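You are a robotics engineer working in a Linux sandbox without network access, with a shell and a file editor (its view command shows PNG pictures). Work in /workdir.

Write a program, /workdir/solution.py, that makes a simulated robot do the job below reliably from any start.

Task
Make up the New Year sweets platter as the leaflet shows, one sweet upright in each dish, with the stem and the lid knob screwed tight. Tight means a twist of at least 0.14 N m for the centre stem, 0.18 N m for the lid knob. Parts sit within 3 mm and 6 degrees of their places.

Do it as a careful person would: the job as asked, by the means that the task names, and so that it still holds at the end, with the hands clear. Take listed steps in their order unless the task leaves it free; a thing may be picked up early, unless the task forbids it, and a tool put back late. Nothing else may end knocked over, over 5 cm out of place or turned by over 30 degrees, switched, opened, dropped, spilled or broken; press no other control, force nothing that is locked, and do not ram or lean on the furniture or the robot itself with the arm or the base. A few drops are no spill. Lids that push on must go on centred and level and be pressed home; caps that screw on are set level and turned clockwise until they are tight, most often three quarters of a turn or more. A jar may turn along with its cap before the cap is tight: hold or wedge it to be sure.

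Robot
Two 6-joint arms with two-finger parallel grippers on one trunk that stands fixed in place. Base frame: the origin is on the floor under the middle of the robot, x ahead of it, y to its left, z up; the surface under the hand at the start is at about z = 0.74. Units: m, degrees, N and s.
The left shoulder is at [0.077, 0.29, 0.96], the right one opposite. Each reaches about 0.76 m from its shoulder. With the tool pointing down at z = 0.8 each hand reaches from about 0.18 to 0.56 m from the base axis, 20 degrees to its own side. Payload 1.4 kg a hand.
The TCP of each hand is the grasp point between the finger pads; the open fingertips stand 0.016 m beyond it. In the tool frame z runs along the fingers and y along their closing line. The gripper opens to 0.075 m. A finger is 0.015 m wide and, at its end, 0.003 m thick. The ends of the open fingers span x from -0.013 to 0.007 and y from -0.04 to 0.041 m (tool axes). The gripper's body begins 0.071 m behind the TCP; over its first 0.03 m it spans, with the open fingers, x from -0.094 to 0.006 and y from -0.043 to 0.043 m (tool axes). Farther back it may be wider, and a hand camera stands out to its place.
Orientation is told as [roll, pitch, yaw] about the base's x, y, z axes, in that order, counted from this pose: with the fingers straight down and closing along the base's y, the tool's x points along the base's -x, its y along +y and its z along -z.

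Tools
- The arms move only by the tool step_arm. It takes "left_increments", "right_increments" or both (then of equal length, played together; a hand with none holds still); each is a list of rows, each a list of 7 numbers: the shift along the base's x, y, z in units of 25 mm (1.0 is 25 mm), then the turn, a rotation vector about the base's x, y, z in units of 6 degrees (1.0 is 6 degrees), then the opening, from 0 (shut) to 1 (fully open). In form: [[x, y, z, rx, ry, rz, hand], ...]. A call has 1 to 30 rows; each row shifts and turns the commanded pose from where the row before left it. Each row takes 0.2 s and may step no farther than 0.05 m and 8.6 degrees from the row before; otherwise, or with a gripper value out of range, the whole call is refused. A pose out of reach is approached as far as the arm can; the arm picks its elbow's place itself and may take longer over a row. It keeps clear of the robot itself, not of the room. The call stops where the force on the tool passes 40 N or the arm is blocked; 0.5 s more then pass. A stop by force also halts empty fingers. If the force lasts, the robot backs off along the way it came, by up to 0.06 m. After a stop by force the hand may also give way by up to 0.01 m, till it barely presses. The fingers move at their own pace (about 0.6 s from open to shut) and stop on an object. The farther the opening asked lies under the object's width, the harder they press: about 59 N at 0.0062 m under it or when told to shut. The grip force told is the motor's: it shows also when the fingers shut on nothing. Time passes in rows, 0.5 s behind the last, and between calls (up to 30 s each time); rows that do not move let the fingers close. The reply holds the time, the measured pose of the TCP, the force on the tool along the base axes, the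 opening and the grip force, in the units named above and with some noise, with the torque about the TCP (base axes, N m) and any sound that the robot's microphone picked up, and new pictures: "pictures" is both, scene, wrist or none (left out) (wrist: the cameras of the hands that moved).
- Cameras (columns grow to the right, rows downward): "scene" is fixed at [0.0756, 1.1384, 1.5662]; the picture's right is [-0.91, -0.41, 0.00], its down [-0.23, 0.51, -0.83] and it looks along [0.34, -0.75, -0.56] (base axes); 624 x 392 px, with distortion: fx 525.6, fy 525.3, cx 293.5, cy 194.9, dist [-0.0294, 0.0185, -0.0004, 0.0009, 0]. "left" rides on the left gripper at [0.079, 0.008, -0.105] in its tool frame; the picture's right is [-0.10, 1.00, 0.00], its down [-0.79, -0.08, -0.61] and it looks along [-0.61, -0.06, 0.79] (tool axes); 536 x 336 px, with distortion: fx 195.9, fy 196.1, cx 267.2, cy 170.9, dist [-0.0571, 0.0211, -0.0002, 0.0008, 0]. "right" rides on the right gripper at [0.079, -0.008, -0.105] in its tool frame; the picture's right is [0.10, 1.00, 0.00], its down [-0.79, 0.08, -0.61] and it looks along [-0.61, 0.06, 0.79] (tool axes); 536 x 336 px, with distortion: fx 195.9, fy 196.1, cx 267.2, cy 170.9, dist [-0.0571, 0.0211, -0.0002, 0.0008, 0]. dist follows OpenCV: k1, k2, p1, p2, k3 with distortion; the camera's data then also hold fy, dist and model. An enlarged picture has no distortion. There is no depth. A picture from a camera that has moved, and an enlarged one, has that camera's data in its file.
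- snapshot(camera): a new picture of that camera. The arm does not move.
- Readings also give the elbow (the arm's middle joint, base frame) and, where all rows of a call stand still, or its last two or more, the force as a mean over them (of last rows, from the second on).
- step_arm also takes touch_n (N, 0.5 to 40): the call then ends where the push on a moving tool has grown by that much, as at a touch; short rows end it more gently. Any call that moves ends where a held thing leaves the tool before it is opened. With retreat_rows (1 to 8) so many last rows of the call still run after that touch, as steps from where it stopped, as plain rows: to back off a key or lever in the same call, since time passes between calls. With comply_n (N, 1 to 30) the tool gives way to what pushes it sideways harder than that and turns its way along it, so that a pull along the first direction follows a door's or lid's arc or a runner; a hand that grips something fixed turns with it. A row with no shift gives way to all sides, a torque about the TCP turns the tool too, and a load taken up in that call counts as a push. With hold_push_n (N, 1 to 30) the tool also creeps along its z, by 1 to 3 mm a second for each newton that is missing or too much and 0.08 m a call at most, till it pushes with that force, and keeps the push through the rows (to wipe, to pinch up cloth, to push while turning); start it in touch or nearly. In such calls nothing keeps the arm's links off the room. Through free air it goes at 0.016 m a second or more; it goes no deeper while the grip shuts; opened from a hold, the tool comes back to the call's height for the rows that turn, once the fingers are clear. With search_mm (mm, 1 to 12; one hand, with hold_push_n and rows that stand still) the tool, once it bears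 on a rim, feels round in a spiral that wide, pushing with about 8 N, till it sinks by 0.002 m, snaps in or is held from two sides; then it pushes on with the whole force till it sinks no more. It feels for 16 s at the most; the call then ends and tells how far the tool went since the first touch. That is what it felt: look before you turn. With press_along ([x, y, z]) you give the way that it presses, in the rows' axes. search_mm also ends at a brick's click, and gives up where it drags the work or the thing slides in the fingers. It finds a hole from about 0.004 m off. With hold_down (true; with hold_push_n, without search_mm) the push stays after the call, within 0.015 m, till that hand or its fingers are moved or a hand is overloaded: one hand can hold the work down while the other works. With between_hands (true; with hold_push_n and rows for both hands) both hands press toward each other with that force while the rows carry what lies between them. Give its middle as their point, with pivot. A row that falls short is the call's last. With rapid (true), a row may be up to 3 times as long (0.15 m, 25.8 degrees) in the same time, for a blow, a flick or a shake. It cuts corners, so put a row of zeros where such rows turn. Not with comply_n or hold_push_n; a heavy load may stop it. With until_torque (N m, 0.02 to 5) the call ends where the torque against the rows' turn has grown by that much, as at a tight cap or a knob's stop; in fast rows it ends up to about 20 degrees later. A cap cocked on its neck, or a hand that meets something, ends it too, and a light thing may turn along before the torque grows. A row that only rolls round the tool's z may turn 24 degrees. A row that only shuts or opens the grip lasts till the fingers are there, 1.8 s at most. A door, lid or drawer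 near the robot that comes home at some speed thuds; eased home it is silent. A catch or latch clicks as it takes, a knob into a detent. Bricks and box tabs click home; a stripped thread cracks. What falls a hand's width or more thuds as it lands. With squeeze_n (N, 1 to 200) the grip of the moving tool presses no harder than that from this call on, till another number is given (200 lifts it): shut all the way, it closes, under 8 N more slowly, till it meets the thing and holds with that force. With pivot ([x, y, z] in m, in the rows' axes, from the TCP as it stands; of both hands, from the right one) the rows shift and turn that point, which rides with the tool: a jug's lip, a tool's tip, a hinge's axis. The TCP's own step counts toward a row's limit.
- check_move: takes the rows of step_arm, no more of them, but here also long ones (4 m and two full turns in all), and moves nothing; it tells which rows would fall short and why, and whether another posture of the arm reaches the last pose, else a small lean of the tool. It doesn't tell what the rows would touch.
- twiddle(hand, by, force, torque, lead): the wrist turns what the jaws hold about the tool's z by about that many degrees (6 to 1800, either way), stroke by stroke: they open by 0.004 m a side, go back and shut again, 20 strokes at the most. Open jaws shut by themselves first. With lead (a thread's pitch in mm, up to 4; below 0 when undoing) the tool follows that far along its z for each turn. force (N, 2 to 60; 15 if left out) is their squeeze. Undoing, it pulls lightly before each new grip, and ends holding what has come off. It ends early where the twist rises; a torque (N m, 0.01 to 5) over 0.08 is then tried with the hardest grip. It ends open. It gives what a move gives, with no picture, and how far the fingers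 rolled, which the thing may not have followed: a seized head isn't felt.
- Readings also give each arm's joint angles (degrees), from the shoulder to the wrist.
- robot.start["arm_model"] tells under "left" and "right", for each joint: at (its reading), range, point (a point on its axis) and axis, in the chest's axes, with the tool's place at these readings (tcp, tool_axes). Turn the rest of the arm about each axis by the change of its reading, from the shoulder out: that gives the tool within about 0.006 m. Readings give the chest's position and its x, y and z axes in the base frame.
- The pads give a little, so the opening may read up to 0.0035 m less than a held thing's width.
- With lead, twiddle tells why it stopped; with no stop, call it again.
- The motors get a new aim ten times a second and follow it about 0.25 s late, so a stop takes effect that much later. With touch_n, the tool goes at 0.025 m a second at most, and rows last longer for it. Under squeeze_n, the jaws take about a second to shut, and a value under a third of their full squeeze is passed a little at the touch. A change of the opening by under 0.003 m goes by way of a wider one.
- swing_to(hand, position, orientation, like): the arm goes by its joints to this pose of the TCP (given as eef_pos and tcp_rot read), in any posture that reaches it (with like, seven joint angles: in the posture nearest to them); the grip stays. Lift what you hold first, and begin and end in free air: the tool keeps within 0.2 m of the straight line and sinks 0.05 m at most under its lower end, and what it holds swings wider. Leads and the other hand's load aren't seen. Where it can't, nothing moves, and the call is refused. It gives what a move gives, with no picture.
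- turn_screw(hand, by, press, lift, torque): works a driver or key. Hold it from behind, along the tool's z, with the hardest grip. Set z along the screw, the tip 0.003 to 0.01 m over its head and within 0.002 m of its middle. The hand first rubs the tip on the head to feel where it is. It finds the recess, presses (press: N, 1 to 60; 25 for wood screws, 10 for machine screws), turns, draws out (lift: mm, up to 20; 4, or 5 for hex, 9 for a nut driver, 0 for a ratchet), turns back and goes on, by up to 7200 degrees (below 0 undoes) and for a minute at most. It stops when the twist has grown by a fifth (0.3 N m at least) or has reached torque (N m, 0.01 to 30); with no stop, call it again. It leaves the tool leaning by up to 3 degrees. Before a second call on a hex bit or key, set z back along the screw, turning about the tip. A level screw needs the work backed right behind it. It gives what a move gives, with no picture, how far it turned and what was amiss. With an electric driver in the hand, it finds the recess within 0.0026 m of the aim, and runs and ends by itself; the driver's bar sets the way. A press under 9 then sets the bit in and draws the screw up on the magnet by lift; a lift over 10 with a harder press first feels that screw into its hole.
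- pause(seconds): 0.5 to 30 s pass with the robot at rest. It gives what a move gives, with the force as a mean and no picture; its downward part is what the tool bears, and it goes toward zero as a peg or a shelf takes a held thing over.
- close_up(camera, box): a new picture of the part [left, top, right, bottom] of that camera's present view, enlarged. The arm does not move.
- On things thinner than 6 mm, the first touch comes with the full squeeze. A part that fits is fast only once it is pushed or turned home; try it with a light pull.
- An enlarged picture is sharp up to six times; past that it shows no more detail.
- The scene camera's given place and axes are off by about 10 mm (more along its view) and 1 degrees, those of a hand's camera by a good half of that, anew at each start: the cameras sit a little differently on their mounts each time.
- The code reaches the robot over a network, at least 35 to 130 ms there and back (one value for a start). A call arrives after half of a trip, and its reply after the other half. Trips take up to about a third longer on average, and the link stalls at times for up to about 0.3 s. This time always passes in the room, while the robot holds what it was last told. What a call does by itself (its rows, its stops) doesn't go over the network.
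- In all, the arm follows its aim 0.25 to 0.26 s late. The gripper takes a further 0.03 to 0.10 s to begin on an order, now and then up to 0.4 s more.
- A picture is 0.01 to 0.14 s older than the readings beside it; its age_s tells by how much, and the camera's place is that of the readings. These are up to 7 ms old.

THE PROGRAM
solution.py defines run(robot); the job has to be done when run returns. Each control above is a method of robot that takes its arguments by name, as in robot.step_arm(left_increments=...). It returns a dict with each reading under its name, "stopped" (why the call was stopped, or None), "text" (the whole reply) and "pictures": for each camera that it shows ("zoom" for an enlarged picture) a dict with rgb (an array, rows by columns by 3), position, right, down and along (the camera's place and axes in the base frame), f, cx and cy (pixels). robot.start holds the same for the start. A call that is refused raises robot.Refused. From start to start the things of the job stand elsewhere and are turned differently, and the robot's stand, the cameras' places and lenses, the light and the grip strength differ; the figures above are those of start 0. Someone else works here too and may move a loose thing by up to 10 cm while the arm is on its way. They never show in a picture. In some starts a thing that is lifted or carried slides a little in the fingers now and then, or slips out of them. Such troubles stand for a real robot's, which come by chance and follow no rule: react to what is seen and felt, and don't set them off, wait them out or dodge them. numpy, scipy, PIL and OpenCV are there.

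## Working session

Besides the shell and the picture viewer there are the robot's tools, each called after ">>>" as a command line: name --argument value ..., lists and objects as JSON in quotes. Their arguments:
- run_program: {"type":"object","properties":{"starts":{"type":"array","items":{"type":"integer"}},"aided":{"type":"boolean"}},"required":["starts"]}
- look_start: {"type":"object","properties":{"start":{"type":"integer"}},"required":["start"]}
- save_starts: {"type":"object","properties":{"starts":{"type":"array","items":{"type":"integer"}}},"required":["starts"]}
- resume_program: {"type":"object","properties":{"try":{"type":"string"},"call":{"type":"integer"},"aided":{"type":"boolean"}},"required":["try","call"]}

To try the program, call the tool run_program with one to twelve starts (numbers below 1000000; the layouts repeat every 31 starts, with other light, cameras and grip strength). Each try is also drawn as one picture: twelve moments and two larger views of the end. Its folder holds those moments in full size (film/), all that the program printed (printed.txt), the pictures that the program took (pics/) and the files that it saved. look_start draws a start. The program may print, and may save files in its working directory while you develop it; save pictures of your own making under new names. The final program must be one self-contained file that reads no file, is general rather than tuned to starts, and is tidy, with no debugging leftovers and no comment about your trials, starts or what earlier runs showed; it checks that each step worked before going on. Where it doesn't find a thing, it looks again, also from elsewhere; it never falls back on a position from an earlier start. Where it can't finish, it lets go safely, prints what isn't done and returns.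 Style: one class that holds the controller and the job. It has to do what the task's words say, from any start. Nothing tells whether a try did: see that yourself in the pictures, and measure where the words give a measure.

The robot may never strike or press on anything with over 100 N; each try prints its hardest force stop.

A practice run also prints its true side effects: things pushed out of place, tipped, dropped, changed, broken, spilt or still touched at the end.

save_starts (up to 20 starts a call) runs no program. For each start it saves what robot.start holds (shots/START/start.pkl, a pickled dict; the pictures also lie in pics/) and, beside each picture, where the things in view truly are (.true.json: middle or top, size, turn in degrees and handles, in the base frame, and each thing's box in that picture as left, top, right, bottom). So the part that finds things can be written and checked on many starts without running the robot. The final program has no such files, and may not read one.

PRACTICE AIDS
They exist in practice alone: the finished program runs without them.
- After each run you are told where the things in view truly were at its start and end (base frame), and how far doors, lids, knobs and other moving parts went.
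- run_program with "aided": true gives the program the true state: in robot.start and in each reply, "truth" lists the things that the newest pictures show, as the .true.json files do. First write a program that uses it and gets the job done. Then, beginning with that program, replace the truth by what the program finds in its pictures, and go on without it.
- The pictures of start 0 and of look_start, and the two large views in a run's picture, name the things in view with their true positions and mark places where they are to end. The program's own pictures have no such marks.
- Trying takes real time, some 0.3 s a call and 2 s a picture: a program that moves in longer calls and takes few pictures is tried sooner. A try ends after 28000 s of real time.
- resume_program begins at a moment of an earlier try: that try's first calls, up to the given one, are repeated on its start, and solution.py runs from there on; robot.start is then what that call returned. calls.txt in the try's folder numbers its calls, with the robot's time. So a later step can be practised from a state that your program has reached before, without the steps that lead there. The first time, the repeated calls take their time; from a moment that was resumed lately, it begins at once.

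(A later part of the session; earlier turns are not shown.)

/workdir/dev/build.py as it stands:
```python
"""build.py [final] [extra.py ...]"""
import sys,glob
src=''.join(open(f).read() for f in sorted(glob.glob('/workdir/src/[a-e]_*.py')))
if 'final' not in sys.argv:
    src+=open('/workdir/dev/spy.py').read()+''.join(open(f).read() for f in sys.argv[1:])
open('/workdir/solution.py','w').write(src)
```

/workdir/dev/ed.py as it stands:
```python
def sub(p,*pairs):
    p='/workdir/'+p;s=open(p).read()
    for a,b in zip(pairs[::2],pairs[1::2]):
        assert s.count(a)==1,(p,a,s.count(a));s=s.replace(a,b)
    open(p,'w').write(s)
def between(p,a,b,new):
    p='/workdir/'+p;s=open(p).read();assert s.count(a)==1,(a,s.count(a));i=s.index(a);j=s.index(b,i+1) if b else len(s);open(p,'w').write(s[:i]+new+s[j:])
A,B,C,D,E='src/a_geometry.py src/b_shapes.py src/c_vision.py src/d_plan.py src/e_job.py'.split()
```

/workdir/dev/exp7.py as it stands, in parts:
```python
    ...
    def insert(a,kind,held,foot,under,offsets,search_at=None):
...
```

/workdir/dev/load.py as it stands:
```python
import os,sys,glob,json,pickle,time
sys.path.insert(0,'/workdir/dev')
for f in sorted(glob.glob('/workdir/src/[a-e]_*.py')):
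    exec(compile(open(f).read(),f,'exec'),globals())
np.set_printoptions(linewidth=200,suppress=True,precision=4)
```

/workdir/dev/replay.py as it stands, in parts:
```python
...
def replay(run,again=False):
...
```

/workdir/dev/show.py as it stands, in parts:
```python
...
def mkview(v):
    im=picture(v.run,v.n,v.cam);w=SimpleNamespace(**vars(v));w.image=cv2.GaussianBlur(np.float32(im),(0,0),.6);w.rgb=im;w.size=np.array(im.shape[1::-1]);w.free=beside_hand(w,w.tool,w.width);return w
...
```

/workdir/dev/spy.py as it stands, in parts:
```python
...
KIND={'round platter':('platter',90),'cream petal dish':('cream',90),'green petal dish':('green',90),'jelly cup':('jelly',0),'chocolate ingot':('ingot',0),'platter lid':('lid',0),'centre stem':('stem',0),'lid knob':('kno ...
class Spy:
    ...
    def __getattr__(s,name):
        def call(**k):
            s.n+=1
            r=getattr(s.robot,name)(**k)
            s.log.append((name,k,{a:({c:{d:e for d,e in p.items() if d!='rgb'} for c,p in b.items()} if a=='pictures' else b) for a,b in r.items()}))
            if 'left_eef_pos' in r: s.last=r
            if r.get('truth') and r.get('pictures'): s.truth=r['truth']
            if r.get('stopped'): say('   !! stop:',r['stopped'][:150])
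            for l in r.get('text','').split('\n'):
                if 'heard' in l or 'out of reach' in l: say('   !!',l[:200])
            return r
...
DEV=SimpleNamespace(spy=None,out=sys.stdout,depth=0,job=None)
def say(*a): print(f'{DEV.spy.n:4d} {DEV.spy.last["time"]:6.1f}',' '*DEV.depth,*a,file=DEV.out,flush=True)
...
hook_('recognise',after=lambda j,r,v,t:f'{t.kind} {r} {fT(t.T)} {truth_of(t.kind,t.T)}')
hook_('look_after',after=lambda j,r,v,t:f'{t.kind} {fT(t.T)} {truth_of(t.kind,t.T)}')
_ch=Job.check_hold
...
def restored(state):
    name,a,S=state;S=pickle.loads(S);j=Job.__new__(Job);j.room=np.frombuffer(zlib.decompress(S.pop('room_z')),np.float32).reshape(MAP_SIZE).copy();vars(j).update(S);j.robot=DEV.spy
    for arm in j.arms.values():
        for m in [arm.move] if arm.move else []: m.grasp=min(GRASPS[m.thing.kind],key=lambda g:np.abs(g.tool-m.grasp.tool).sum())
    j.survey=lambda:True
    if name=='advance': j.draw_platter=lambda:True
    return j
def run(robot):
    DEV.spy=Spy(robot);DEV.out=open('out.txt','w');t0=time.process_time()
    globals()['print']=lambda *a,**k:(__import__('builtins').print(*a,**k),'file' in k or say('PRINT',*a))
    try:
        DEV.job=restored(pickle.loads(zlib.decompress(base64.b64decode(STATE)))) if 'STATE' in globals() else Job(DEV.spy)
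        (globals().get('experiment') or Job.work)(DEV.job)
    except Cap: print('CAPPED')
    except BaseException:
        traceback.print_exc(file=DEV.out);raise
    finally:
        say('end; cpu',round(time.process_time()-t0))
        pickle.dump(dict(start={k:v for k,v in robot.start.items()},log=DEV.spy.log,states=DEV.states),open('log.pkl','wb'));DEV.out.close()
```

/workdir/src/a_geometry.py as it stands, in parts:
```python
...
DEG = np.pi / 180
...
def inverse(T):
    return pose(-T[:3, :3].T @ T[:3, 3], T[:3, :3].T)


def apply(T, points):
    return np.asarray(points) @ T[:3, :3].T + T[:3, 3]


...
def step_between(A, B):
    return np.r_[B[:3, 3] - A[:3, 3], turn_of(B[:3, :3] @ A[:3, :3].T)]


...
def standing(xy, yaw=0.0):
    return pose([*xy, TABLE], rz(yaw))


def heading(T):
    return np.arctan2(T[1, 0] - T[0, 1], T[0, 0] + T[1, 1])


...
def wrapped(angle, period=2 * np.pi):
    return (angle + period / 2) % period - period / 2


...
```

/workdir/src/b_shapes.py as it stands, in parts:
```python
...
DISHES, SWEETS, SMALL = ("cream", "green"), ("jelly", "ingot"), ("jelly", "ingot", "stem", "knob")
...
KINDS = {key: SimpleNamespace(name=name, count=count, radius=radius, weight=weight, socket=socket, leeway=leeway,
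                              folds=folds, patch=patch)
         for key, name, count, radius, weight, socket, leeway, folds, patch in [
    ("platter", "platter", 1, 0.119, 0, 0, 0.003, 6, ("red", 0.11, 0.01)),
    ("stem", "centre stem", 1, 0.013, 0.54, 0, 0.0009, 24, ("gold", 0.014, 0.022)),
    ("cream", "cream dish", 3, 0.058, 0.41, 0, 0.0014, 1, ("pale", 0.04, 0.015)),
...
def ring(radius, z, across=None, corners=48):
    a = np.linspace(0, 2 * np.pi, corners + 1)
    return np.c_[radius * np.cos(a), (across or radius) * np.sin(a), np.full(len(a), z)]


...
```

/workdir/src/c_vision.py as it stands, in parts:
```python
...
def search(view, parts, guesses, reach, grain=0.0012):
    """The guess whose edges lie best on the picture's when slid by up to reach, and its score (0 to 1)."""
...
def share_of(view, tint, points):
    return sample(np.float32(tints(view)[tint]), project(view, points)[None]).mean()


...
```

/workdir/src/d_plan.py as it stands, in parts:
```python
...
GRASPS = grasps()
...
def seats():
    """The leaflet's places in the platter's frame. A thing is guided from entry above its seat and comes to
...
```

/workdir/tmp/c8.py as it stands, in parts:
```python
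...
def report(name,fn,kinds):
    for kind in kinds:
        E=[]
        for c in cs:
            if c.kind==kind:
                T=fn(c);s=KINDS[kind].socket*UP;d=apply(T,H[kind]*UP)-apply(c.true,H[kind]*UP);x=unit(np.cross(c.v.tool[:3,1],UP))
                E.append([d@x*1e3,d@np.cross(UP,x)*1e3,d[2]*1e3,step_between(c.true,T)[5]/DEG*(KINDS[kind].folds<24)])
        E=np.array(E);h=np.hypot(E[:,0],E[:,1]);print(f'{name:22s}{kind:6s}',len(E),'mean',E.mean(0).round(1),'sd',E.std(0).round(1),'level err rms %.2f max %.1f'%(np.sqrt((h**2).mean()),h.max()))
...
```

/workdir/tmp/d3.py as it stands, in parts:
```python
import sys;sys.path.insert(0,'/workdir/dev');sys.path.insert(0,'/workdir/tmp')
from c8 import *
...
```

```bash
cd /workdir; python3 - <<'E'
import sys;sys.path.insert(0,'/workdir/dev')
from ed import *
sub('dev/spy.py','''def run(robot):
    DEV.spy''','''ZOK=dict(cream=.758,green=.758,jelly=.766,ingot=.765,stem=.786,lid=.782,knob=.821)
def verdict(truth):
    T={}
    for t in truth:
        if t['name'] in KIND: T.setdefault(KIND[t['name']][0],[]).append(t)
    if 'platter' not in T: return 'no platter'
    p=T['platter'][0];P=standing(p['centre'][:2],wrapped((p['yaw']+90)*DEG,2*np.pi/3));out=[];bad=0
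    for s in seats():
        G=P@s.T;t=min(T.get(s.kind,[dict(centre=[9,9,9],yaw=0,tilt=0)]),key=lambda t:np.hypot(*(t['centre'][:2]-G[:2,3])))
        d=np.hypot(*(t['centre'][:2]-G[:2,3]))*1e3;z=(t['centre'][2]-ZOK[s.kind])*1e3;f=KINDS[s.kind].folds
        y=0 if f==24 else wrapped(t['yaw']+KIND[t['name']][1]-heading(G)/DEG,360/f) if 'name' in t else 0
        b=d>3 or abs(z)>1.5 or abs(y)>6 or t['tilt']>3;bad+=b;out.append(f'{s.kind[:2]} {d:.1f}'+(f' BAD z{z:.0f} y{y:.0f} t{t["tilt"]}' if b else ''))
    return f'VERDICT {bad} bad: '+', '.join(out)
def run(robot):
    DEV.spy''','''        say('end; cpu\'''','''        if 'truth' in robot.start: say(verdict(DEV.spy.snapshot(camera='scene')['truth']))
        say('end; cpu\'''')
open('/workdir/dev/report.py','w').write('''"""report.py NNN: mishaps, stops and verdict of each try; tmp/v.png overlays first and last film frames (leaflet check)."""
import sys,glob,re,cv2,numpy as np
ims=[]
for d in sorted(glob.glob(f'/workdir/runs/{sys.argv[1]}_start*'),key=lambda d:int(d.split('start')[-1])):
    try: L=open(d+'/out.txt').read().split('\\n')
    except OSError: L=open(d+'/printed.txt').read().split('\\n');L=['0 0 PRINT '+l for l in L if l]
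    print('==',d.split('/')[-1],'carries',sum(' carry ' in l for l in L),L[-2] if len(L)>1 else '')
    for l in L:
        if re.search('PRINT|VERDICT|!!|Error',l) and 'torque grew' not in l: print('  ',re.sub(' +',' ',l).replace('PRINT ','').replace('Trying again: ','').replace('; the commanded pose is now the measured one','')[:230])
    F=sorted(glob.glob(d+'/film/*.png'));a,b=cv2.imread(F[0]),cv2.imread(F[-1]);im=cv2.resize(cv2.addWeighted(a,.4,b,.6,0)[20:330,80:480],None,fx=.9,fy=.9);cv2.putText(im,d.split('start')[-1],(5,20),0,.7,(0,255,255),2);ims.append(im)
ims+=[ims[0]*0]*(-len(ims)%4);cv2.imwrite('/workdir/tmp/v.png',np.vstack([np.hstack(ims[k:k+4]) for k in range(0,len(ims),4)]))
''')
E
python3 dev/build.py; python3 - <<'E'
import sys;sys.path.insert(0,'/workdir/dev')
from load import *
import load
exec(open('/workdir/dev/spy.py').read(),vars(load));from load import *
D=pickle.load(open('/workdir/runs/021_start12/log.pkl','rb'))
for n,k,r in D['log'][::-1]:
    if r.get('truth') and r.get('pictures'): print(verdict(r['truth']));break
# smoke test of the changed vision-side code on a logged picture
sys.path.insert(0,'/workdir/tmp');from show import mkview,replay
R=replay('021_start12');j=restored(D['states'][max(D['states'])])
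for kind in ('knob','green','ingot'):
    r=[r for r in R.rec if r.held and r.kind==kind][0];w=mkview(R.views[r.n]);arm=j.arms[w.side];w.arm=arm;t=j.things[r.number];arm.thing=t;arm.held=arm.taken=inverse(r.tool)@r.guess;arm.move=SimpleNamespace(grasp=GRASPS[kind][0]);arm.width=GRASPS[kind][0].width
    j.look=lambda *a:w;h=arm.held;load._ch(j,arm);print(kind,step_between(h,arm.held)*1e3);arm.thing=None
import collections;S=collections.defaultdict(list)
for run in ('021_start12','021_start6','021_start3'):
    R=replay(run)
    for r in [r for r in R.rec if r.kind in SMALL and r.T is not None and (r.held or r.caller=='look_after')][::2]:
        S[r.kind].append(round(float(share_of(mkview(R.views[r.n]),'red',apply(r.T,ring(.007,.018)))),2))
print({k:sorted(v)[-6:] for k,v in S.items()})
E
```

```text
VERDICT 1 bad: st 0.0, li 1.0, kn 0.0, cr 0.5, je 1.9, gr 1.0, in 1.2, cr 0.8, je 3.0 BAD z0 y0 t0, gr 1.7, in 1.5, cr 1.7, je 0.9, gr 0.9, in 1.0
knob [-1.0253  0.1445  2.3931 -4.8857 -7.9147  0.3118]
green [ -1.6827   1.2906   3.3194  13.7539  12.7825 -46.42  ]
ingot [ -0.381   -0.2695   0.3169   1.1372  -3.6085 -35.245 ]
{'jelly': [0.0, 0.0, 0.0, 0.0, 0.0, 0.0], 'stem': [0.0, 0.0, 0.0, 0.0, 0.0, 0.0], 'ingot': [0.0, 0.0, 0.0, 0.0, 0.0, 0.0], 'knob': [0.0, 0.0, 0.0, 0.0, 0.0, 0.0]}
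```

>>> run_program --starts '[1,2,3,4,5,7,8,10,11,13,14,15]' --aided true

```text
start 1: the program ran to its end; ended at 2069 s after 1058 calls; force stops 0; side effects: none; picture: runs/022_start1/film.png
truly, at the start (base frame, m): round platter middle [0.555, -0.04, 0.752], turned -90.0 degrees; cream petal dish middle [0.397, 0.147, 0.752], turned 0.0 degrees; jelly cup middle [0.341, 0.055, 0.756], turned 62.0 degrees; green petal dish middle [0.393, 0.431, 0.752], turned -107.0 degrees; chocolate ingot middle [0.363, -0.022, 0.755], turned 147.0 degrees; cream petal dish middle [0.617, 0.169, 0.752], turned 169.0 degrees; jelly cup middle [0.375, -0.164, 0.756], turned 136.0 degrees; green petal dish middle [0.435, 0.297, 0.752], turned 166.0 degrees; chocolate ingot middle [0.624, -0.218, 0.755], turned 164.0 degrees; cream petal dish middle [0.768, 0.255, 0.752], turned -9.0 degrees; jelly cup middle [0.372, -0.291, 0.756], turned 63.0 degrees; green petal dish middle [0.606, 0.446, 0.752], turned 28.0 degrees; chocolate ingot middle [0.445, -0.419, 0.755], turned 103.0 degrees; platter lid middle [0.677, -0.413, 0.766], turned -1.0 degrees; centre stem middle [0.528, -0.259, 0.774], turned -131.0 degrees; lid knob middle [0.371, -0.531, 0.753], turned 115.0 degrees
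truly, at the end (base frame, m): round platter middle [0.411, -0.029, 0.752], turned -97.0 degrees; cream petal dish middle [0.478, -0.037, 0.758], turned -97.0 degrees; jelly cup middle [0.382, 0.034, 0.766], turned -166.0 degrees; green petal dish middle [0.436, -0.091, 0.758], turned -156.0 degrees; chocolate ingot middle [0.449, 0.026, 0.765], turned 143.0 degrees; cream petal dish middle [0.384, 0.033, 0.758], turned 23.0 degrees; jelly cup middle [0.369, -0.083, 0.766], turned 17.0 degrees; green petal dish middle [0.344, -0.021, 0.758], turned 84.0 degrees; chocolate ingot middle [0.438, -0.091, 0.765], turned -156.0 degrees; cream petal dish middle [0.37, -0.082, 0.758], turned 144.0 degrees; jelly cup middle [0.478, -0.035, 0.766], turned 132.0 degrees; green petal dish middle [0.452, 0.024, 0.758], turned -37.0 degrees; chocolate ingot middle [0.343, -0.021, 0.765], turned -97.0 degrees; platter lid middle [0.411, -0.029, 0.782], turned 179.0 degrees; centre stem middle [0.411, -0.029, 0.786], turned -28.0 degrees; lid knob middle [0.411, -0.029, 0.821], turned -117.0 degrees
Trying again: the jelly cup is not where it was.
Trying again: the jelly cup doesn't sit in its place.
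The platter is made up.

start 2: the program ran to its end; ended at 1917 s after 1017 calls; force stops 0; side effects: none; picture: runs/022_start2/film.png
truly, at the start (base frame, m): round platter middle [0.504, 0.12, 0.752], turned -86.0 degrees; cream petal dish middle [0.346, 0.355, 0.752], turned 99.0 degrees; jelly cup middle [0.305, 0.204, 0.756], turned 103.0 degrees; green petal dish middle [0.347, 0.597, 0.752], turned 79.0 degrees; chocolate ingot middle [0.31, 0.105, 0.755], turned -63.0 degrees; cream petal dish middle [0.5, 0.343, 0.752], turned 94.0 degrees; jelly cup middle [0.398, -0.121, 0.756], turned -20.0 degrees; green petal dish middle [0.506, 0.511, 0.752], turned -89.0 degrees; chocolate ingot middle [0.592, -0.08, 0.755], turned 4.0 degrees; cream petal dish middle [0.605, 0.325, 0.752], turned 90.0 degrees; jelly cup middle [0.335, -0.042, 0.756], turned -4.0 degrees; green petal dish middle [0.673, 0.53, 0.752], turned 175.0 degrees; chocolate ingot middle [0.474, -0.21, 0.755], turned -54.0 degrees; platter lid middle [0.666, -0.258, 0.766], turned -4.0 degrees; centre stem middle [0.345, -0.203, 0.774], turned -84.0 degrees; lid knob middle [0.405, -0.323, 0.753], turned 162.0 degrees
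truly, at the end (base frame, m): round platter middle [0.416, 0.048, 0.752], turned -96.0 degrees; cream petal dish middle [0.482, 0.042, 0.758], turned -95.0 degrees; jelly cup middle [0.483, 0.04, 0.766], turned 37.0 degrees; green petal dish middle [0.455, 0.103, 0.758], turned -35.0 degrees; chocolate ingot middle [0.454, 0.103, 0.765], turned -36.0 degrees; cream petal dish middle [0.388, 0.109, 0.758], turned 24.0 degrees; jelly cup middle [0.388, 0.109, 0.766], turned 65.0 degrees; green petal dish middle [0.349, 0.055, 0.758], turned 85.0 degrees; chocolate ingot middle [0.443, -0.014, 0.765], turned 25.0 degrees; cream petal dish middle [0.376, -0.006, 0.758], turned 144.0 degrees; jelly cup middle [0.373, -0.007, 0.766], turned -4.0 degrees; green petal dish middle [0.443, -0.014, 0.758], turned -156.0 degrees; chocolate ingot middle [0.349, 0.053, 0.765], turned 85.0 degrees; platter lid middle [0.417, 0.047, 0.782], turned 50.0 degrees; centre stem middle [0.416, 0.048, 0.786], turned 1.0 degrees; lid knob middle [0.416, 0.048, 0.821], turned 118.0 degrees
Trying again: the jelly cup has slipped in the fingers.
The platter is made up.

start 3: the program ran to its end; ended at 1804 s after 921 calls; force stops 0; side effects: none; picture: runs/022_start3/film.png
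truly, at the start (base frame, m): round platter middle [0.447, -0.031, 0.752], turned -91.0 degrees; cream petal dish middle [0.302, 0.204, 0.752], turned 179.0 degrees; jelly cup middle [0.261, 0.049, 0.756], turned -29.0 degrees; green petal dish middle [0.285, 0.341, 0.752], turned 166.0 degrees; chocolate ingot middle [0.248, -0.042, 0.755], turned -91.0 degrees; cream petal dish middle [0.447, 0.21, 0.752], turned 90.0 degrees; jelly cup middle [0.261, -0.178, 0.756], turned -152.0 degrees; green petal dish middle [0.418, 0.355, 0.752], turned 90.0 degrees; chocolate ingot middle [0.333, -0.544, 0.755], turned -76.0 degrees; cream petal dish middle [0.555, 0.175, 0.752], turned 90.0 degrees; jelly cup middle [0.28, -0.272, 0.756], turned -127.0 degrees; green petal dish middle [0.575, 0.365, 0.752], turned 139.0 degrees; chocolate ingot middle [0.294, -0.358, 0.755], turned 21.0 degrees; platter lid middle [0.465, -0.365, 0.766], turned -90.0 degrees; centre stem middle [0.679, -0.304, 0.774], turned 123.0 degrees; lid knob middle [0.304, -0.416, 0.753], turned 174.0 degrees
truly, at the end (base frame, m): round platter middle [0.42, 0.012, 0.752], turned -94.0 degrees; cream petal dish middle [0.488, 0.005, 0.758], turned -95.0 degrees; jelly cup middle [0.39, 0.071, 0.766], turned 57.0 degrees; green petal dish middle [0.354, 0.018, 0.758], turned 85.0 degrees; chocolate ingot middle [0.458, 0.067, 0.765], turned -34.0 degrees; cream petal dish middle [0.391, 0.072, 0.758], turned 26.0 degrees; jelly cup middle [0.486, 0.004, 0.766], turned 173.0 degrees; green petal dish middle [0.458, 0.067, 0.758], turned -34.0 degrees; chocolate ingot middle [0.451, -0.05, 0.765], turned 23.0 degrees; cream petal dish middle [0.382, -0.043, 0.758], turned 146.0 degrees;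 jelly cup middle [0.383, -0.045, 0.766], turned 154.0 degrees; green petal dish middle [0.448, -0.049, 0.758], turned -155.0 degrees; chocolate ingot middle [0.353, 0.016, 0.765], turned 85.0 degrees; platter lid middle [0.421, 0.011, 0.782], turned 115.0 degrees; centre stem middle [0.42, 0.012, 0.786], turned 170.0 degrees; lid knob middle [0.42, 0.012, 0.821], turned 163.0 degrees
Trying again: the jelly cup doesn't sit in its place.
Trying again: the chocolate ingot doesn't sit in its place.
The platter is made up.

start 4: the program ran to its end; ended at 2309 s after 1288 calls; force stops 0; side effects: none; picture: runs/022_start4/film.png
truly, at the start (base frame, m): round platter middle [0.605, 0.01, 0.752], turned -90.0 degrees; cream petal dish middle [0.453, 0.223, 0.752], turned 10.0 degrees; jelly cup middle [0.415, 0.125, 0.756], turned -67.0 degrees; green petal dish middle [0.462, 0.468, 0.752], turned 101.0 degrees; chocolate ingot middle [0.436, 0.051, 0.755], turned 73.0 degrees; cream petal dish middle [0.572, 0.22, 0.752], turned 92.0 degrees; jelly cup middle [0.44, -0.022, 0.756], turned -81.0 degrees; green petal dish middle [0.591, 0.367, 0.752], turned -103.0 degrees; chocolate ingot middle [0.492, -0.187, 0.755], turned -52.0 degrees; cream petal dish middle [0.695, 0.221, 0.752], turned 93.0 degrees; jelly cup middle [0.492, -0.3, 0.756], turned 98.0 degrees; green petal dish middle [0.735, 0.392, 0.752], turned -41.0 degrees; chocolate ingot middle [0.46, -0.432, 0.755], turned 55.0 degrees; platter lid middle [0.677, -0.364, 0.766], turned -104.0 degrees; centre stem middle [0.553, -0.142, 0.774], turned 103.0 degrees; lid knob middle [0.386, -0.227, 0.753], turned -87.0 degrees
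truly, at the end (base frame, m): round platter middle [0.472, 0.032, 0.752], turned -94.0 degrees; cream petal dish middle [0.539, 0.026, 0.758], turned -94.0 degrees; jelly cup middle [0.541, 0.027, 0.766], turned -147.0 degrees; green petal dish middle [0.509, 0.088, 0.758], turned -34.0 degrees; chocolate ingot middle [0.509, 0.089, 0.765], turned 148.0 degrees; cream petal dish middle [0.442, 0.092, 0.758], turned 26.0 degrees; jelly cup middle [0.442, 0.091, 0.766], turned 79.0 degrees; green petal dish middle [0.405, 0.037, 0.758], turned 87.0 degrees; chocolate ingot middle [0.406, 0.038, 0.765], turned 87.0 degrees; cream petal dish middle [0.433, -0.023, 0.758], turned 146.0 degrees; jelly cup middle [0.433, -0.024, 0.766], turned 64.0 degrees; green petal dish middle [0.5, -0.028, 0.758], turned -154.0 degrees; chocolate ingot middle [0.499, -0.03, 0.765], turned 26.0 degrees; platter lid middle [0.473, 0.031, 0.782], turned -55.0 degrees; centre stem middle [0.472, 0.032, 0.786], turned 98.0 degrees; lid knob middle [0.472, 0.032, 0.821], turned -77.0 degrees
Trying again: the green dish is not where it was.
Trying again: the chocolate ingot doesn't sit in its place.
Trying again: the lid knob doesn't go in.
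The platter is made up.

start 5: the program ran to its end; ended at 1651 s after 883 calls; force stops 0; side effects: none; picture: runs/022_start5/film.png
truly, at the start (base frame, m): round platter middle [0.501, 0.067, 0.752], turned -90.0 degrees; cream petal dish middle [0.335, 0.28, 0.752], turned 101.0 degrees; jelly cup middle [0.318, 0.116, 0.756], turned 159.0 degrees; green petal dish middle [0.351, 0.469, 0.752], turned -68.0 degrees; chocolate ingot middle [0.481, -0.097, 0.755], turned -169.0 degrees; cream petal dish middle [0.452, 0.282, 0.752], turned 79.0 degrees; jelly cup middle [0.36, -0.111, 0.756], turned -100.0 degrees; green petal dish middle [0.504, 0.51, 0.752], turned -81.0 degrees; chocolate ingot middle [0.286, -0.1, 0.755], turned 127.0 degrees; cream petal dish middle [0.584, 0.265, 0.752], turned 83.0 degrees; jelly cup middle [0.314, -0.182, 0.756], turned -94.0 degrees; green petal dish middle [0.632, 0.406, 0.752], turned -60.0 degrees; chocolate ingot middle [0.342, -0.289, 0.755], turned 99.0 degrees; platter lid middle [0.513, -0.28, 0.766], turned -92.0 degrees; centre stem middle [0.586, -0.095, 0.774], turned 48.0 degrees; lid knob middle [0.325, -0.373, 0.753], turned 156.0 degrees
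truly, at the end (base frame, m): round platter middle [0.409, 0.054, 0.752], turned -88.0 degrees; cream petal dish middle [0.373, 0.11, 0.758], turned 32.0 degrees; jelly cup middle [0.371, 0.111, 0.766], turned 159.0 degrees; green petal dish middle [0.439, 0.114, 0.758], turned -28.0 degrees; chocolate ingot middle [0.341, 0.049, 0.765], turned -85.0 degrees; cream petal dish middle [0.475, 0.057, 0.758], turned -88.0 degrees; jelly cup middle [0.476, 0.058, 0.766], turned -130.0 degrees; green petal dish middle [0.342, 0.052, 0.758], turned 93.0 degrees; chocolate ingot middle [0.44, 0.114, 0.765], turned 156.0 degrees; cream petal dish middle [0.377, -0.005, 0.758], turned 153.0 degrees; jelly cup middle [0.377, -0.006, 0.766], turned -170.0 degrees; green petal dish middle [0.443, -0.002, 0.758], turned -148.0 degrees; chocolate ingot middle [0.444, -0.003, 0.765], turned -148.0 degrees; platter lid middle [0.409, 0.053, 0.782], turned -114.0 degrees; centre stem middle [0.409, 0.054, 0.786], turned 129.0 degrees; lid knob middle [0.409, 0.054, 0.821], turned -101.0 degrees
Trying again: stopped in row 11 (right hand): the held thing left the tool; the commanded pose is now the measured one.
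The platter is made up.

start 7: the program ran to its end; ended at 1776 s after 923 calls; force stops 0; side effects: none; picture: runs/022_start7/film.png
truly, at the start (base frame, m): round platter middle [0.505, 0.072, 0.752], turned -93.0 degrees; cream petal dish middle [0.353, 0.291, 0.752], turned 88.0 degrees; jelly cup middle [0.308, 0.146, 0.756], turned -117.0 degrees; green petal dish middle [0.361, 0.432, 0.752], turned 105.0 degrees; chocolate ingot middle [0.524, -0.129, 0.755], turned -29.0 degrees; cream petal dish middle [0.485, 0.278, 0.752], turned 93.0 degrees; jelly cup middle [0.326, -0.012, 0.756], turned -63.0 degrees; green petal dish middle [0.493, 0.431, 0.752], turned -82.0 degrees; chocolate ingot middle [0.3, 0.059, 0.755], turned 22.0 degrees; cream petal dish middle [0.591, 0.266, 0.752], turned 92.0 degrees; jelly cup middle [0.336, -0.167, 0.756], turned -37.0 degrees; green petal dish middle [0.705, 0.5, 0.752], turned -167.0 degrees; chocolate ingot middle [0.336, -0.276, 0.755], turned -122.0 degrees; platter lid middle [0.511, -0.338, 0.766], turned 93.0 degrees; centre stem middle [0.604, -0.128, 0.774], turned -121.0 degrees; lid knob middle [0.417, -0.088, 0.753], turned -160.0 degrees
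truly, at the end (base frame, m): round platter middle [0.417, 0.041, 0.752], turned -95.0 degrees; cream petal dish middle [0.485, 0.036, 0.758], turned -95.0 degrees; jelly cup middle [0.389, 0.101, 0.766], turned -58.0 degrees; green petal dish middle [0.455, 0.096, 0.758], turned -35.0 degrees; chocolate ingot middle [0.445, -0.021, 0.765], turned 27.0 degrees; cream petal dish middle [0.378, -0.014, 0.758], turned 145.0 degrees; jelly cup middle [0.485, 0.034, 0.766], turned -99.0 degrees; green petal dish middle [0.35, 0.047, 0.758], turned 85.0 degrees; chocolate ingot middle [0.456, 0.095, 0.765], turned -36.0 degrees; cream petal dish middle [0.388, 0.101, 0.758], turned 25.0 degrees; jelly cup middle [0.376, -0.015, 0.766], turned -87.0 degrees; green petal dish middle [0.445, -0.019, 0.758], turned -156.0 degrees; chocolate ingot middle [0.351, 0.047, 0.765], turned -94.0 degrees; platter lid middle [0.417, 0.042, 0.782], turned 70.0 degrees; centre stem middle [0.417, 0.041, 0.786], turned -158.0 degrees; lid knob middle [0.417, 0.041, 0.821], turned -175.0 degrees
Trying again: the jelly cup doesn't sit in its place.
Trying again: the chocolate ingot doesn't sit in its place.
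Trying again: the chocolate ingot doesn't sit in its place.
The platter is made up.

start 8: the program ran to its end; ended at 1673 s after 886 calls; force stops 0; side effects: none; picture: runs/022_start8/film.png
truly, at the start (base frame, m): round platter middle [0.555, 0.06, 0.752], turned -90.0 degrees; cream petal dish middle [0.404, 0.273, 0.752], turned -28.0 degrees; jelly cup middle [0.381, 0.156, 0.756], turned 19.0 degrees; green petal dish middle [0.39, 0.416, 0.752], turned -92.0 degrees; chocolate ingot middle [0.376, 0.079, 0.755], turned -130.0 degrees; cream petal dish middle [0.538, 0.283, 0.752], turned 85.0 degrees; jelly cup middle [0.368, -0.049, 0.756], turned 22.0 degrees; green petal dish middle [0.518, 0.426, 0.752], turned 129.0 degrees; chocolate ingot middle [0.584, -0.115, 0.755], turned 172.0 degrees; cream petal dish middle [0.654, 0.343, 0.752], turned -179.0 degrees; jelly cup middle [0.39, -0.462, 0.756], turned 60.0 degrees; green petal dish middle [0.695, 0.505, 0.752], turned -38.0 degrees; chocolate ingot middle [0.357, -0.371, 0.755], turned 58.0 degrees; platter lid middle [0.605, -0.345, 0.766], turned -133.0 degrees; centre stem middle [0.662, -0.117, 0.774], turned -110.0 degrees; lid knob middle [0.441, -0.13, 0.753], turned 46.0 degrees
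truly, at the end (base frame, m): round platter middle [0.439, 0.034, 0.752], turned -92.0 degrees; cream petal dish middle [0.505, 0.033, 0.758], turned -91.0 degrees; jelly cup middle [0.505, 0.033, 0.766], turned 18.0 degrees; green petal dish middle [0.474, 0.091, 0.758], turned -32.0 degrees; chocolate ingot middle [0.474, 0.091, 0.765], turned 151.0 degrees; cream petal dish middle [0.406, 0.093, 0.758], turned 28.0 degrees; jelly cup middle [0.404, 0.093, 0.766], turned 36.0 degrees; green petal dish middle [0.372, 0.037, 0.758], turned 89.0 degrees; chocolate ingot middle [0.471, -0.025, 0.765], turned -153.0 degrees; cream petal dish middle [0.404, -0.022, 0.758], turned 149.0 degrees; jelly cup middle [0.401, -0.023, 0.766], turned 59.0 degrees; green petal dish middle [0.47, -0.024, 0.758], turned -151.0 degrees; chocolate ingot middle [0.371, 0.036, 0.765], turned 84.0 degrees; platter lid middle [0.439, 0.033, 0.782], turned 158.0 degrees; centre stem middle [0.439, 0.034, 0.786], turned -79.0 degrees; lid knob middle [0.439, 0.034, 0.821], turned 73.0 degrees
The platter is made up.

start 10: the program ran to its end; ended at 246 s after 139 calls; force stops 0; side effects: none; picture: runs/022_start10/film.png
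truly, at the start (base frame, m): round platter middle [0.497, 0.016, 0.752], turned -98.0 degrees; cream petal dish middle [0.343, 0.26, 0.752], turned 6.0 degrees; jelly cup middle [0.321, 0.064, 0.756], turned -108.0 degrees; green petal dish middle [0.352, 0.389, 0.752], turned -148.0 degrees; chocolate ingot middle [0.307, 0.166, 0.755], turned 179.0 degrees; cream petal dish middle [0.494, 0.237, 0.752], turned 84.0 degrees; jelly cup middle [0.362, -0.164, 0.756], turned 72.0 degrees; green petal dish middle [0.493, 0.367, 0.752], turned -93.0 degrees; chocolate ingot middle [0.286, -0.062, 0.755], turned 69.0 degrees; cream petal dish middle [0.605, 0.225, 0.752], turned 90.0 degrees; jelly cup middle [0.322, -0.47, 0.756], turned -125.0 degrees; green petal dish middle [0.719, 0.378, 0.752], turned 143.0 degrees; chocolate ingot middle [0.307, -0.388, 0.755], turned 152.0 degrees; platter lid middle [0.512, -0.349, 0.766], turned 5.0 degrees; centre stem middle [0.549, -0.16, 0.774], turned -27.0 degrees; lid knob middle [0.3, -0.257, 0.753], turned 166.0 degrees
truly, at the end (base frame, m): round platter middle [0.497, 0.016, 0.752], turned -98.0 degrees; cream petal dish middle [0.343, 0.26, 0.752], turned 6.0 degrees; jelly cup middle [0.372, 0.128, 0.758], turned -46.0 degrees; green petal dish middle [0.352, 0.389, 0.752], turned -148.0 degrees; chocolate ingot middle [0.307, 0.166, 0.755], turned 179.0 degrees; cream petal dish middle [0.494, 0.237, 0.752], turned 84.0 degrees; jelly cup middle [0.362, -0.164, 0.756], turned 72.0 degrees; green petal dish middle [0.493, 0.367, 0.752], turned -93.0 degrees; chocolate ingot middle [0.286, -0.062, 0.755], turned 69.0 degrees; cream petal dish middle [0.605, 0.225, 0.752], turned 90.0 degrees; jelly cup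 middle [0.322, -0.47, 0.756], turned -125.0 degrees; green petal dish middle [0.719, 0.378, 0.752], turned 143.0 degrees; chocolate ingot middle [0.307, -0.388, 0.755], turned 152.0 degrees; platter lid middle [0.512, -0.349, 0.766], turned 5.0 degrees; centre stem middle [0.549, -0.16, 0.774], turned -27.0 degrees; lid knob middle [0.3, -0.257, 0.753], turned 166.0 degrees
Trying again: stopped in row 11 (left hand): the held thing left the tool; the commanded pose is now the measured one.
Giving up: a jelly cup is not to be found.
Not done: centre stem, cream dish, cream dish, cream dish, green dish, green dish, green dish, jelly cup, jelly cup, jelly cup, chocolate ingot, chocolate ingot, chocolate ingot, lid, lid knob.

start 11: the program ran to its end; ended at 1734 s after 938 calls; force stops 0; side effects: none; picture: runs/022_start11/film.png
truly, at the start (base frame, m): round platter middle [0.505, 0.01, 0.752], turned -90.0 degrees; cream petal dish middle [0.351, 0.256, 0.752], turned 92.0 degrees; jelly cup middle [0.313, 0.142, 0.756], turned -108.0 degrees; green petal dish middle [0.391, 0.502, 0.752], turned 169.0 degrees; chocolate ingot middle [0.304, -0.005, 0.755], turned -70.0 degrees; cream petal dish middle [0.501, 0.236, 0.752], turned 88.0 degrees; jelly cup middle [0.409, -0.148, 0.756], turned -92.0 degrees; green petal dish middle [0.471, 0.375, 0.752], turned -84.0 degrees; chocolate ingot middle [0.535, -0.156, 0.755], turned 115.0 degrees; cream petal dish middle [0.605, 0.225, 0.752], turned 90.0 degrees; jelly cup middle [0.353, -0.274, 0.756], turned 22.0 degrees; green petal dish middle [0.598, 0.413, 0.752], turned -164.0 degrees; chocolate ingot middle [0.444, -0.515, 0.755], turned 138.0 degrees; platter lid middle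 [0.515, -0.315, 0.766], turned -90.0 degrees; centre stem middle [0.709, -0.224, 0.774], turned -133.0 degrees; lid knob middle [0.293, -0.367, 0.753], turned 2.0 degrees
truly, at the end (base frame, m): round platter middle [0.398, 0.019, 0.752], turned -92.0 degrees; cream petal dish middle [0.465, 0.016, 0.758], turned -93.0 degrees; jelly cup middle [0.466, 0.017, 0.766], turned 130.0 degrees; green petal dish middle [0.331, 0.023, 0.758], turned 88.0 degrees; chocolate ingot middle [0.435, 0.076, 0.765], turned 149.0 degrees; cream petal dish middle [0.366, 0.078, 0.758], turned 27.0 degrees; jelly cup middle [0.362, -0.038, 0.766], turned -154.0 degrees; green petal dish middle [0.434, 0.076, 0.758], turned -33.0 degrees; chocolate ingot middle [0.429, -0.04, 0.765], turned -155.0 degrees; cream petal dish middle [0.362, -0.036, 0.758], turned 148.0 degrees; jelly cup middle [0.368, 0.08, 0.766], turned 35.0 degrees; green petal dish middle [0.429, -0.04, 0.758], turned -152.0 degrees; chocolate ingot middle [0.332, 0.022, 0.765], turned -94.0 degrees; platter lid middle [0.399, 0.018, 0.782], turned -31.0 degrees; centre stem middle [0.398, 0.019, 0.786], turned 54.0 degrees; lid knob middle [0.398, 0.019, 0.821], turned 93.0 degrees
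Trying again: the chocolate ingot doesn't sit in its place.
Trying again: the fingers don't get down to their place.
The platter is made up.

start 13: the program ran to its end; ended at 1787 s after 940 calls; force stops 0; side effects: none; picture: runs/022_start13/film.png
truly, at the start (base frame, m): round platter middle [0.505, 0.11, 0.752], turned -90.0 degrees; cream petal dish middle [0.303, 0.364, 0.752], turned -29.0 degrees; jelly cup middle [0.336, 0.251, 0.756], turned 30.0 degrees; green petal dish middle [0.346, 0.545, 0.752], turned -151.0 degrees; chocolate ingot middle [0.333, 0.169, 0.755], turned -33.0 degrees; cream petal dish middle [0.504, 0.326, 0.752], turned -123.0 degrees; jelly cup middle [0.321, 0.003, 0.756], turned -93.0 degrees; green petal dish middle [0.474, 0.493, 0.752], turned -95.0 degrees; chocolate ingot middle [0.361, -0.185, 0.755], turned 93.0 degrees; cream petal dish middle [0.765, 0.398, 0.752], turned 90.0 degrees; jelly cup middle [0.463, -0.07, 0.756], turned -16.0 degrees; green petal dish middle [0.639, 0.457, 0.752], turned -77.0 degrees; chocolate ingot middle [0.353, -0.289, 0.755], turned -69.0 degrees; platter lid middle [0.544, -0.255, 0.766], turned 0.0 degrees; centre stem middle [0.601, -0.049, 0.774], turned -168.0 degrees; lid knob middle [0.368, -0.067, 0.753], turned -73.0 degrees
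truly, at the end (base frame, m): round platter middle [0.415, 0.031, 0.752], turned -96.0 degrees; cream petal dish middle [0.48, 0.023, 0.758], turned -96.0 degrees; jelly cup middle [0.386, 0.091, 0.766], turned 83.0 degrees; green petal dish middle [0.348, 0.039, 0.758], turned 84.0 degrees; chocolate ingot middle [0.455, 0.083, 0.765], turned -36.0 degrees; cream petal dish middle [0.387, 0.092, 0.758], turned 24.0 degrees; jelly cup middle [0.481, 0.023, 0.766], turned 155.0 degrees; green petal dish middle [0.454, 0.085, 0.758], turned -36.0 degrees; chocolate ingot middle [0.441, -0.032, 0.765], turned 23.0 degrees; cream petal dish middle [0.374, -0.023, 0.758], turned 144.0 degrees; jelly cup middle [0.372, -0.025, 0.766], turned 96.0 degrees; green petal dish middle [0.441, -0.031, 0.758], turned -156.0 degrees; chocolate ingot middle [0.348, 0.04, 0.765], turned 83.0 degrees; platter lid middle [0.415, 0.03, 0.782], turned -68.0 degrees; centre stem middle [0.415, 0.031, 0.786], turned -40.0 degrees; lid knob middle [0.415, 0.031, 0.821], turned 164.0 degrees
Trying again: the cream dish doesn't sit in its place.
The platter is made up.

start 14: the program ran to its end; ended at 1839 s after 982 calls; force stops 0; side effects: none; picture: runs/022_start14/film.png
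truly, at the start (base frame, m): round platter middle [0.555, -0.04, 0.752], turned -90.0 degrees; cream petal dish middle [0.412, 0.163, 0.752], turned 74.0 degrees; jelly cup middle [0.351, 0.051, 0.756], turned 10.0 degrees; green petal dish middle [0.414, 0.387, 0.752], turned -21.0 degrees; chocolate ingot middle [0.364, -0.043, 0.755], turned 19.0 degrees; cream petal dish middle [0.59, 0.166, 0.752], turned 87.0 degrees; jelly cup middle [0.345, -0.277, 0.756], turned 6.0 degrees; green petal dish middle [0.557, 0.383, 0.752], turned -179.0 degrees; chocolate ingot middle [0.447, -0.203, 0.755], turned 131.0 degrees; cream petal dish middle [0.781, 0.251, 0.752], turned 72.0 degrees; jelly cup middle [0.528, -0.203, 0.756], turned -71.0 degrees; green petal dish middle [0.739, 0.433, 0.752], turned 79.0 degrees; chocolate ingot middle [0.404, -0.55, 0.755], turned 99.0 degrees; platter lid middle [0.547, -0.373, 0.766], turned -90.0 degrees; centre stem middle [0.703, -0.316, 0.774], turned -55.0 degrees; lid knob middle [0.361, -0.386, 0.753], turned 64.0 degrees
truly, at the end (base frame, m): round platter middle [0.418, -0.011, 0.752], turned -98.0 degrees; cream petal dish middle [0.392, 0.051, 0.758], turned 22.0 degrees; jelly cup middle [0.392, 0.051, 0.766], turned 18.0 degrees; green petal dish middle [0.458, 0.041, 0.758], turned -38.0 degrees; chocolate ingot middle [0.459, 0.044, 0.765], turned -38.0 degrees; cream petal dish middle [0.376, -0.063, 0.758], turned 143.0 degrees; jelly cup middle [0.376, -0.065, 0.766], turned -14.0 degrees; green petal dish middle [0.351, -0.001, 0.758], turned 82.0 degrees; chocolate ingot middle [0.444, -0.073, 0.765], turned -159.0 degrees; cream petal dish middle [0.483, -0.019, 0.758], turned -97.0 degrees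; jelly cup middle [0.486, -0.021, 0.766], turned -3.0 degrees; green petal dish middle [0.443, -0.073, 0.758], turned -158.0 degrees; chocolate ingot middle [0.352, -0.001, 0.765], turned -97.0 degrees; platter lid middle [0.418, -0.01, 0.782], turned -165.0 degrees; centre stem middle [0.418, -0.011, 0.786], turned -11.0 degrees; lid knob middle [0.418, -0.011, 0.821], turned 36.0 degrees
Trying again: the chocolate ingot doesn't sit in its place.
The platter is made up.

start 15: the program ran to its end; ended at 1793 s after 965 calls; force stops 0; side effects: none; picture: runs/022_start15/film.png
truly, at the start (base frame, m): round platter middle [0.562, 0.118, 0.752], turned -90.0 degrees; cream petal dish middle [0.394, 0.399, 0.752], turned 57.0 degrees; jelly cup middle [0.425, 0.291, 0.756], turned -103.0 degrees; green petal dish middle [0.412, 0.589, 0.752], turned -138.0 degrees; chocolate ingot middle [0.367, 0.07, 0.755], turned -158.0 degrees; cream petal dish middle [0.541, 0.322, 0.752], turned 118.0 degrees; jelly cup middle [0.4, 0.209, 0.756], turned 92.0 degrees; green petal dish middle [0.554, 0.525, 0.752], turned 86.0 degrees; chocolate ingot middle [0.575, -0.093, 0.755], turned 157.0 degrees; cream petal dish middle [0.711, 0.382, 0.752], turned 3.0 degrees; jelly cup middle [0.403, -0.068, 0.756], turned -67.0 degrees; green petal dish middle [0.745, 0.512, 0.752], turned 93.0 degrees; chocolate ingot middle [0.388, -0.291, 0.755], turned 120.0 degrees; platter lid middle [0.615, -0.327, 0.766], turned -147.0 degrees; centre stem middle [0.502, -0.099, 0.774], turned 58.0 degrees; lid knob middle [0.397, -0.362, 0.753], turned 5.0 degrees
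truly, at the end (base frame, m): round platter middle [0.43, 0.067, 0.752], turned -93.0 degrees; cream petal dish middle [0.496, 0.064, 0.758], turned -93.0 degrees; jelly cup middle [0.497, 0.064, 0.766], turned 164.0 degrees; green petal dish middle [0.363, 0.071, 0.758], turned 88.0 degrees; chocolate ingot middle [0.462, 0.008, 0.765], turned -155.0 degrees; cream petal dish middle [0.4, 0.127, 0.758], turned 27.0 degrees; jelly cup middle [0.399, 0.126, 0.766], turned -75.0 degrees; green petal dish middle [0.466, 0.123, 0.758], turned -33.0 degrees; chocolate ingot middle [0.465, 0.123, 0.765], turned 148.0 degrees; cream petal dish middle [0.393, 0.011, 0.758], turned 147.0 degrees; jelly cup middle [0.394, 0.012, 0.766], turned -176.0 degrees; green petal dish middle [0.46, 0.009, 0.758], turned -153.0 degrees; chocolate ingot middle [0.364, 0.071, 0.765], turned -93.0 degrees; platter lid middle [0.431, 0.066, 0.782], turned -110.0 degrees; centre stem middle [0.43, 0.067, 0.786], turned 112.0 degrees; lid knob middle [0.43, 0.067, 0.821], turned 10.0 degrees
Trying again: the jelly cup doesn't sit in its place.
The platter is made up.
```

```bash
cd /workdir; mkdir -p old/src6; cp src/*.py old/src6/; python3 dev/report.py 022
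```

```text
== 022_start1 carries 24 1058 2069.1  end; cpu 152
    77 167.1 the jelly cup is not where it was.
    660 1292.0 the jelly cup doesn't sit in its place.
   1057 2069.1 The platter is made up.
   1058 2069.1 VERDICT 0 bad: st 0.0, li 0.0, kn 0.0, cr 1.0, je 2.2, gr 1.0, in 2.8, cr 1.3, je 2.8, gr 1.0, in 1.0, cr 1.0, je 1.4, gr 1.3, in 0.6
== 022_start2 carries 21 1017 1916.6  end; cpu 136
    64 132.9 !! stop: stopped (right hand): the held thing left the tool
    65 136.6 the jelly cup has slipped in the fingers.
   1016 1916.6 The platter is made up.
   1017 1916.6 VERDICT 1 bad: st 0.0, li 1.4, kn 0.0, cr 1.0, je 1.0, gr 1.2, in 1.7, cr 1.0, je 0.9, gr 0.9, in 2.1, cr 0.9, je 3.3 BAD z0 y0 t0, gr 1.3, in 0.6
== 022_start3 carries 18  921 1803.9  end; cpu 113
    539 1035.2 the jelly cup doesn't sit in its place.
    677 1310.1 the chocolate ingot doesn't sit in its place.
    920 1803.9 The platter is made up.
    921 1803.9 VERDICT 1 bad: st 0.0, li 1.4, kn 0.0, cr 2.9, je 3.6 BAD z0 y0 t0, gr 0.8, in 1.0, cr 0.3, je 1.7, gr 1.4, in 0.8, cr 0.8, je 1.3, gr 1.7, in 1.9
== 022_start4 carries 26 1288 2308.9  end; cpu 171
    491 933.9 the green dish is not where it was.
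    741 1393.0 the chocolate ingot doesn't sit in its place.
   1080 1910.8 the lid knob doesn't go in.
   1287 2308.9 The platter is made up.
   1288 2308.9 VERDICT 0 bad: st 0.0, li 1.4, kn 0.0, cr 1.5, je 1.7, gr 0.9, in 1.3, cr 0.9, je 1.7, gr 0.8, in 1.9, cr 1.8, je 1.3, gr 1.2, in 2.9
== 022_start5 carries 18  883 1650.9  end; cpu 123
    545 1032.8 !! stop: stopped in row 11 (right hand): the held thing left the tool
    546 1033.6 stopped in row 11 (right hand): the held thing left the tool.
    882 1650.9 The platter is made up.
    883 1650.9 VERDICT 0 bad: st 0.0, li 1.0, kn 0.0, cr 0.8, je 1.7, gr 1.8, in 0.8, cr 0.9, je 2.2, gr 0.6, in 2.7, cr 0.8, je 0.5, gr 1.3, in 0.8
== 022_start7 carries 22  923 1775.3  end; cpu 128
    523 1028.8 the jelly cup doesn't sit in its place.
    631 1228.7 the chocolate ingot doesn't sit in its place.
    681 1319.6 the chocolate ingot doesn't sit in its place.
    922 1775.3 The platter is made up.
    923 1775.3 VERDICT 0 bad: st 0.0, li 1.0, kn 0.0, cr 1.9, je 1.3, gr 0.5, in 1.3, cr 0.9, je 1.3, gr 0.8, in 1.2, cr 1.0, je 2.4, gr 0.3, in 1.0
== 022_start8 carries 20  886 1672.7  end; cpu 131
    885 1672.7 The platter is made up.
    886 1672.7 VERDICT 1 bad: st 0.0, li 1.0, kn 0.0, cr 1.4, je 2.0, gr 0.7, in 0.8, cr 1.8, je 3.4 BAD z0 y0 t0, gr 0.9, in 0.6, cr 0.5, je 2.2, gr 0.7, in 0.7
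== 022_start10 carries 1  139  246.3  end; cpu 82
    68 136.1 !! stop: stopped in row 11 (left hand): the held thing left the tool
    69 136.8 stopped in row 11 (left hand): the held thing left the tool.
    133 238.6 Giving up: a jelly cup is not to be found.
    138 246.3 Not done: centre stem, cream dish, cream dish, cream dish, green dish, green dish, green dish, jelly cup, jelly cup, jelly cup, chocolate ingot, chocolate ingot, chocolate ingot, lid, lid knob.
    139 246.3 VERDICT 15 bad: st 183.5 BAD z-12 y0 t0, li 365.3 BAD z-16 y0 t0, kn 336.7 BAD z-68 y0 t0, cr 222.3 BAD z-6 y-172 t0, je 227.0 BAD z-8 y0 t77, gr 302.0 BAD z-6 y-55 t0, in 251.0 BAD z-10 y37 t0, cr 160.8 BAD z-6 y62 t0,
== 022_start11 carries 20  938 1734.2  end; cpu 127
    673 1234.0 the chocolate ingot doesn't sit in its place.
    745 1361.6 !! right hand out of reach, approached as far as the arm can: row 14 (row 14: the arm would meet the robot's body; short by 0.003 m and 0.0 degrees)
    746 1362.4 the fingers don't get down to their place.
    937 1734.2 The platter is made up.
    938 1734.2 VERDICT 0 bad: st 0.0, li 1.4, kn 0.0, cr 0.9, je 0.6, gr 1.0, in 1.3, cr 0.8, je 2.2, gr 1.8, in 1.6, cr 1.6, je 0.3, gr 0.4, in 0.9
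== 022_start13 carries 22  940 1787.3  end; cpu 139
    395 776.5 the cream dish doesn't sit in its place.
    939 1787.3 The platter is made up.
    940 1787.3 VERDICT 1 bad: st 0.0, li 1.0, kn 0.0, cr 1.5, je 1.5, gr 0.2, in 2.6, cr 1.0, je 2.3, gr 1.4, in 1.9, cr 1.9, je 3.6 BAD z0 y0 t0, gr 1.6, in 2.0
== 022_start14 carries 22  982 1838.7  end; cpu 140
    708 1339.7 the chocolate ingot doesn't sit in its place.
    981 1838.7 The platter is made up.
    982 1838.7 VERDICT 0 bad: st 0.0, li 1.0, kn 0.0, cr 1.5, je 1.3, gr 1.0, in 1.9, cr 1.1, je 0.9, gr 1.4, in 1.0, cr 1.1, je 0.9, gr 0.4, in 0.9
== 022_start15 carries 21  965 1792.6  end; cpu 133
    591 1116.0 the jelly cup doesn't sit in its place.
    964 1792.6 The platter is made up.
    965 1792.6 VERDICT 0 bad: st 0.0, li 1.4, kn 0.0, cr 0.6, je 0.7, gr 0.3, in 1.9, cr 0.8, je 1.2, gr 0.8, in 1.5, cr 0.8, je 1.8, gr 1.3, in 1.8
```

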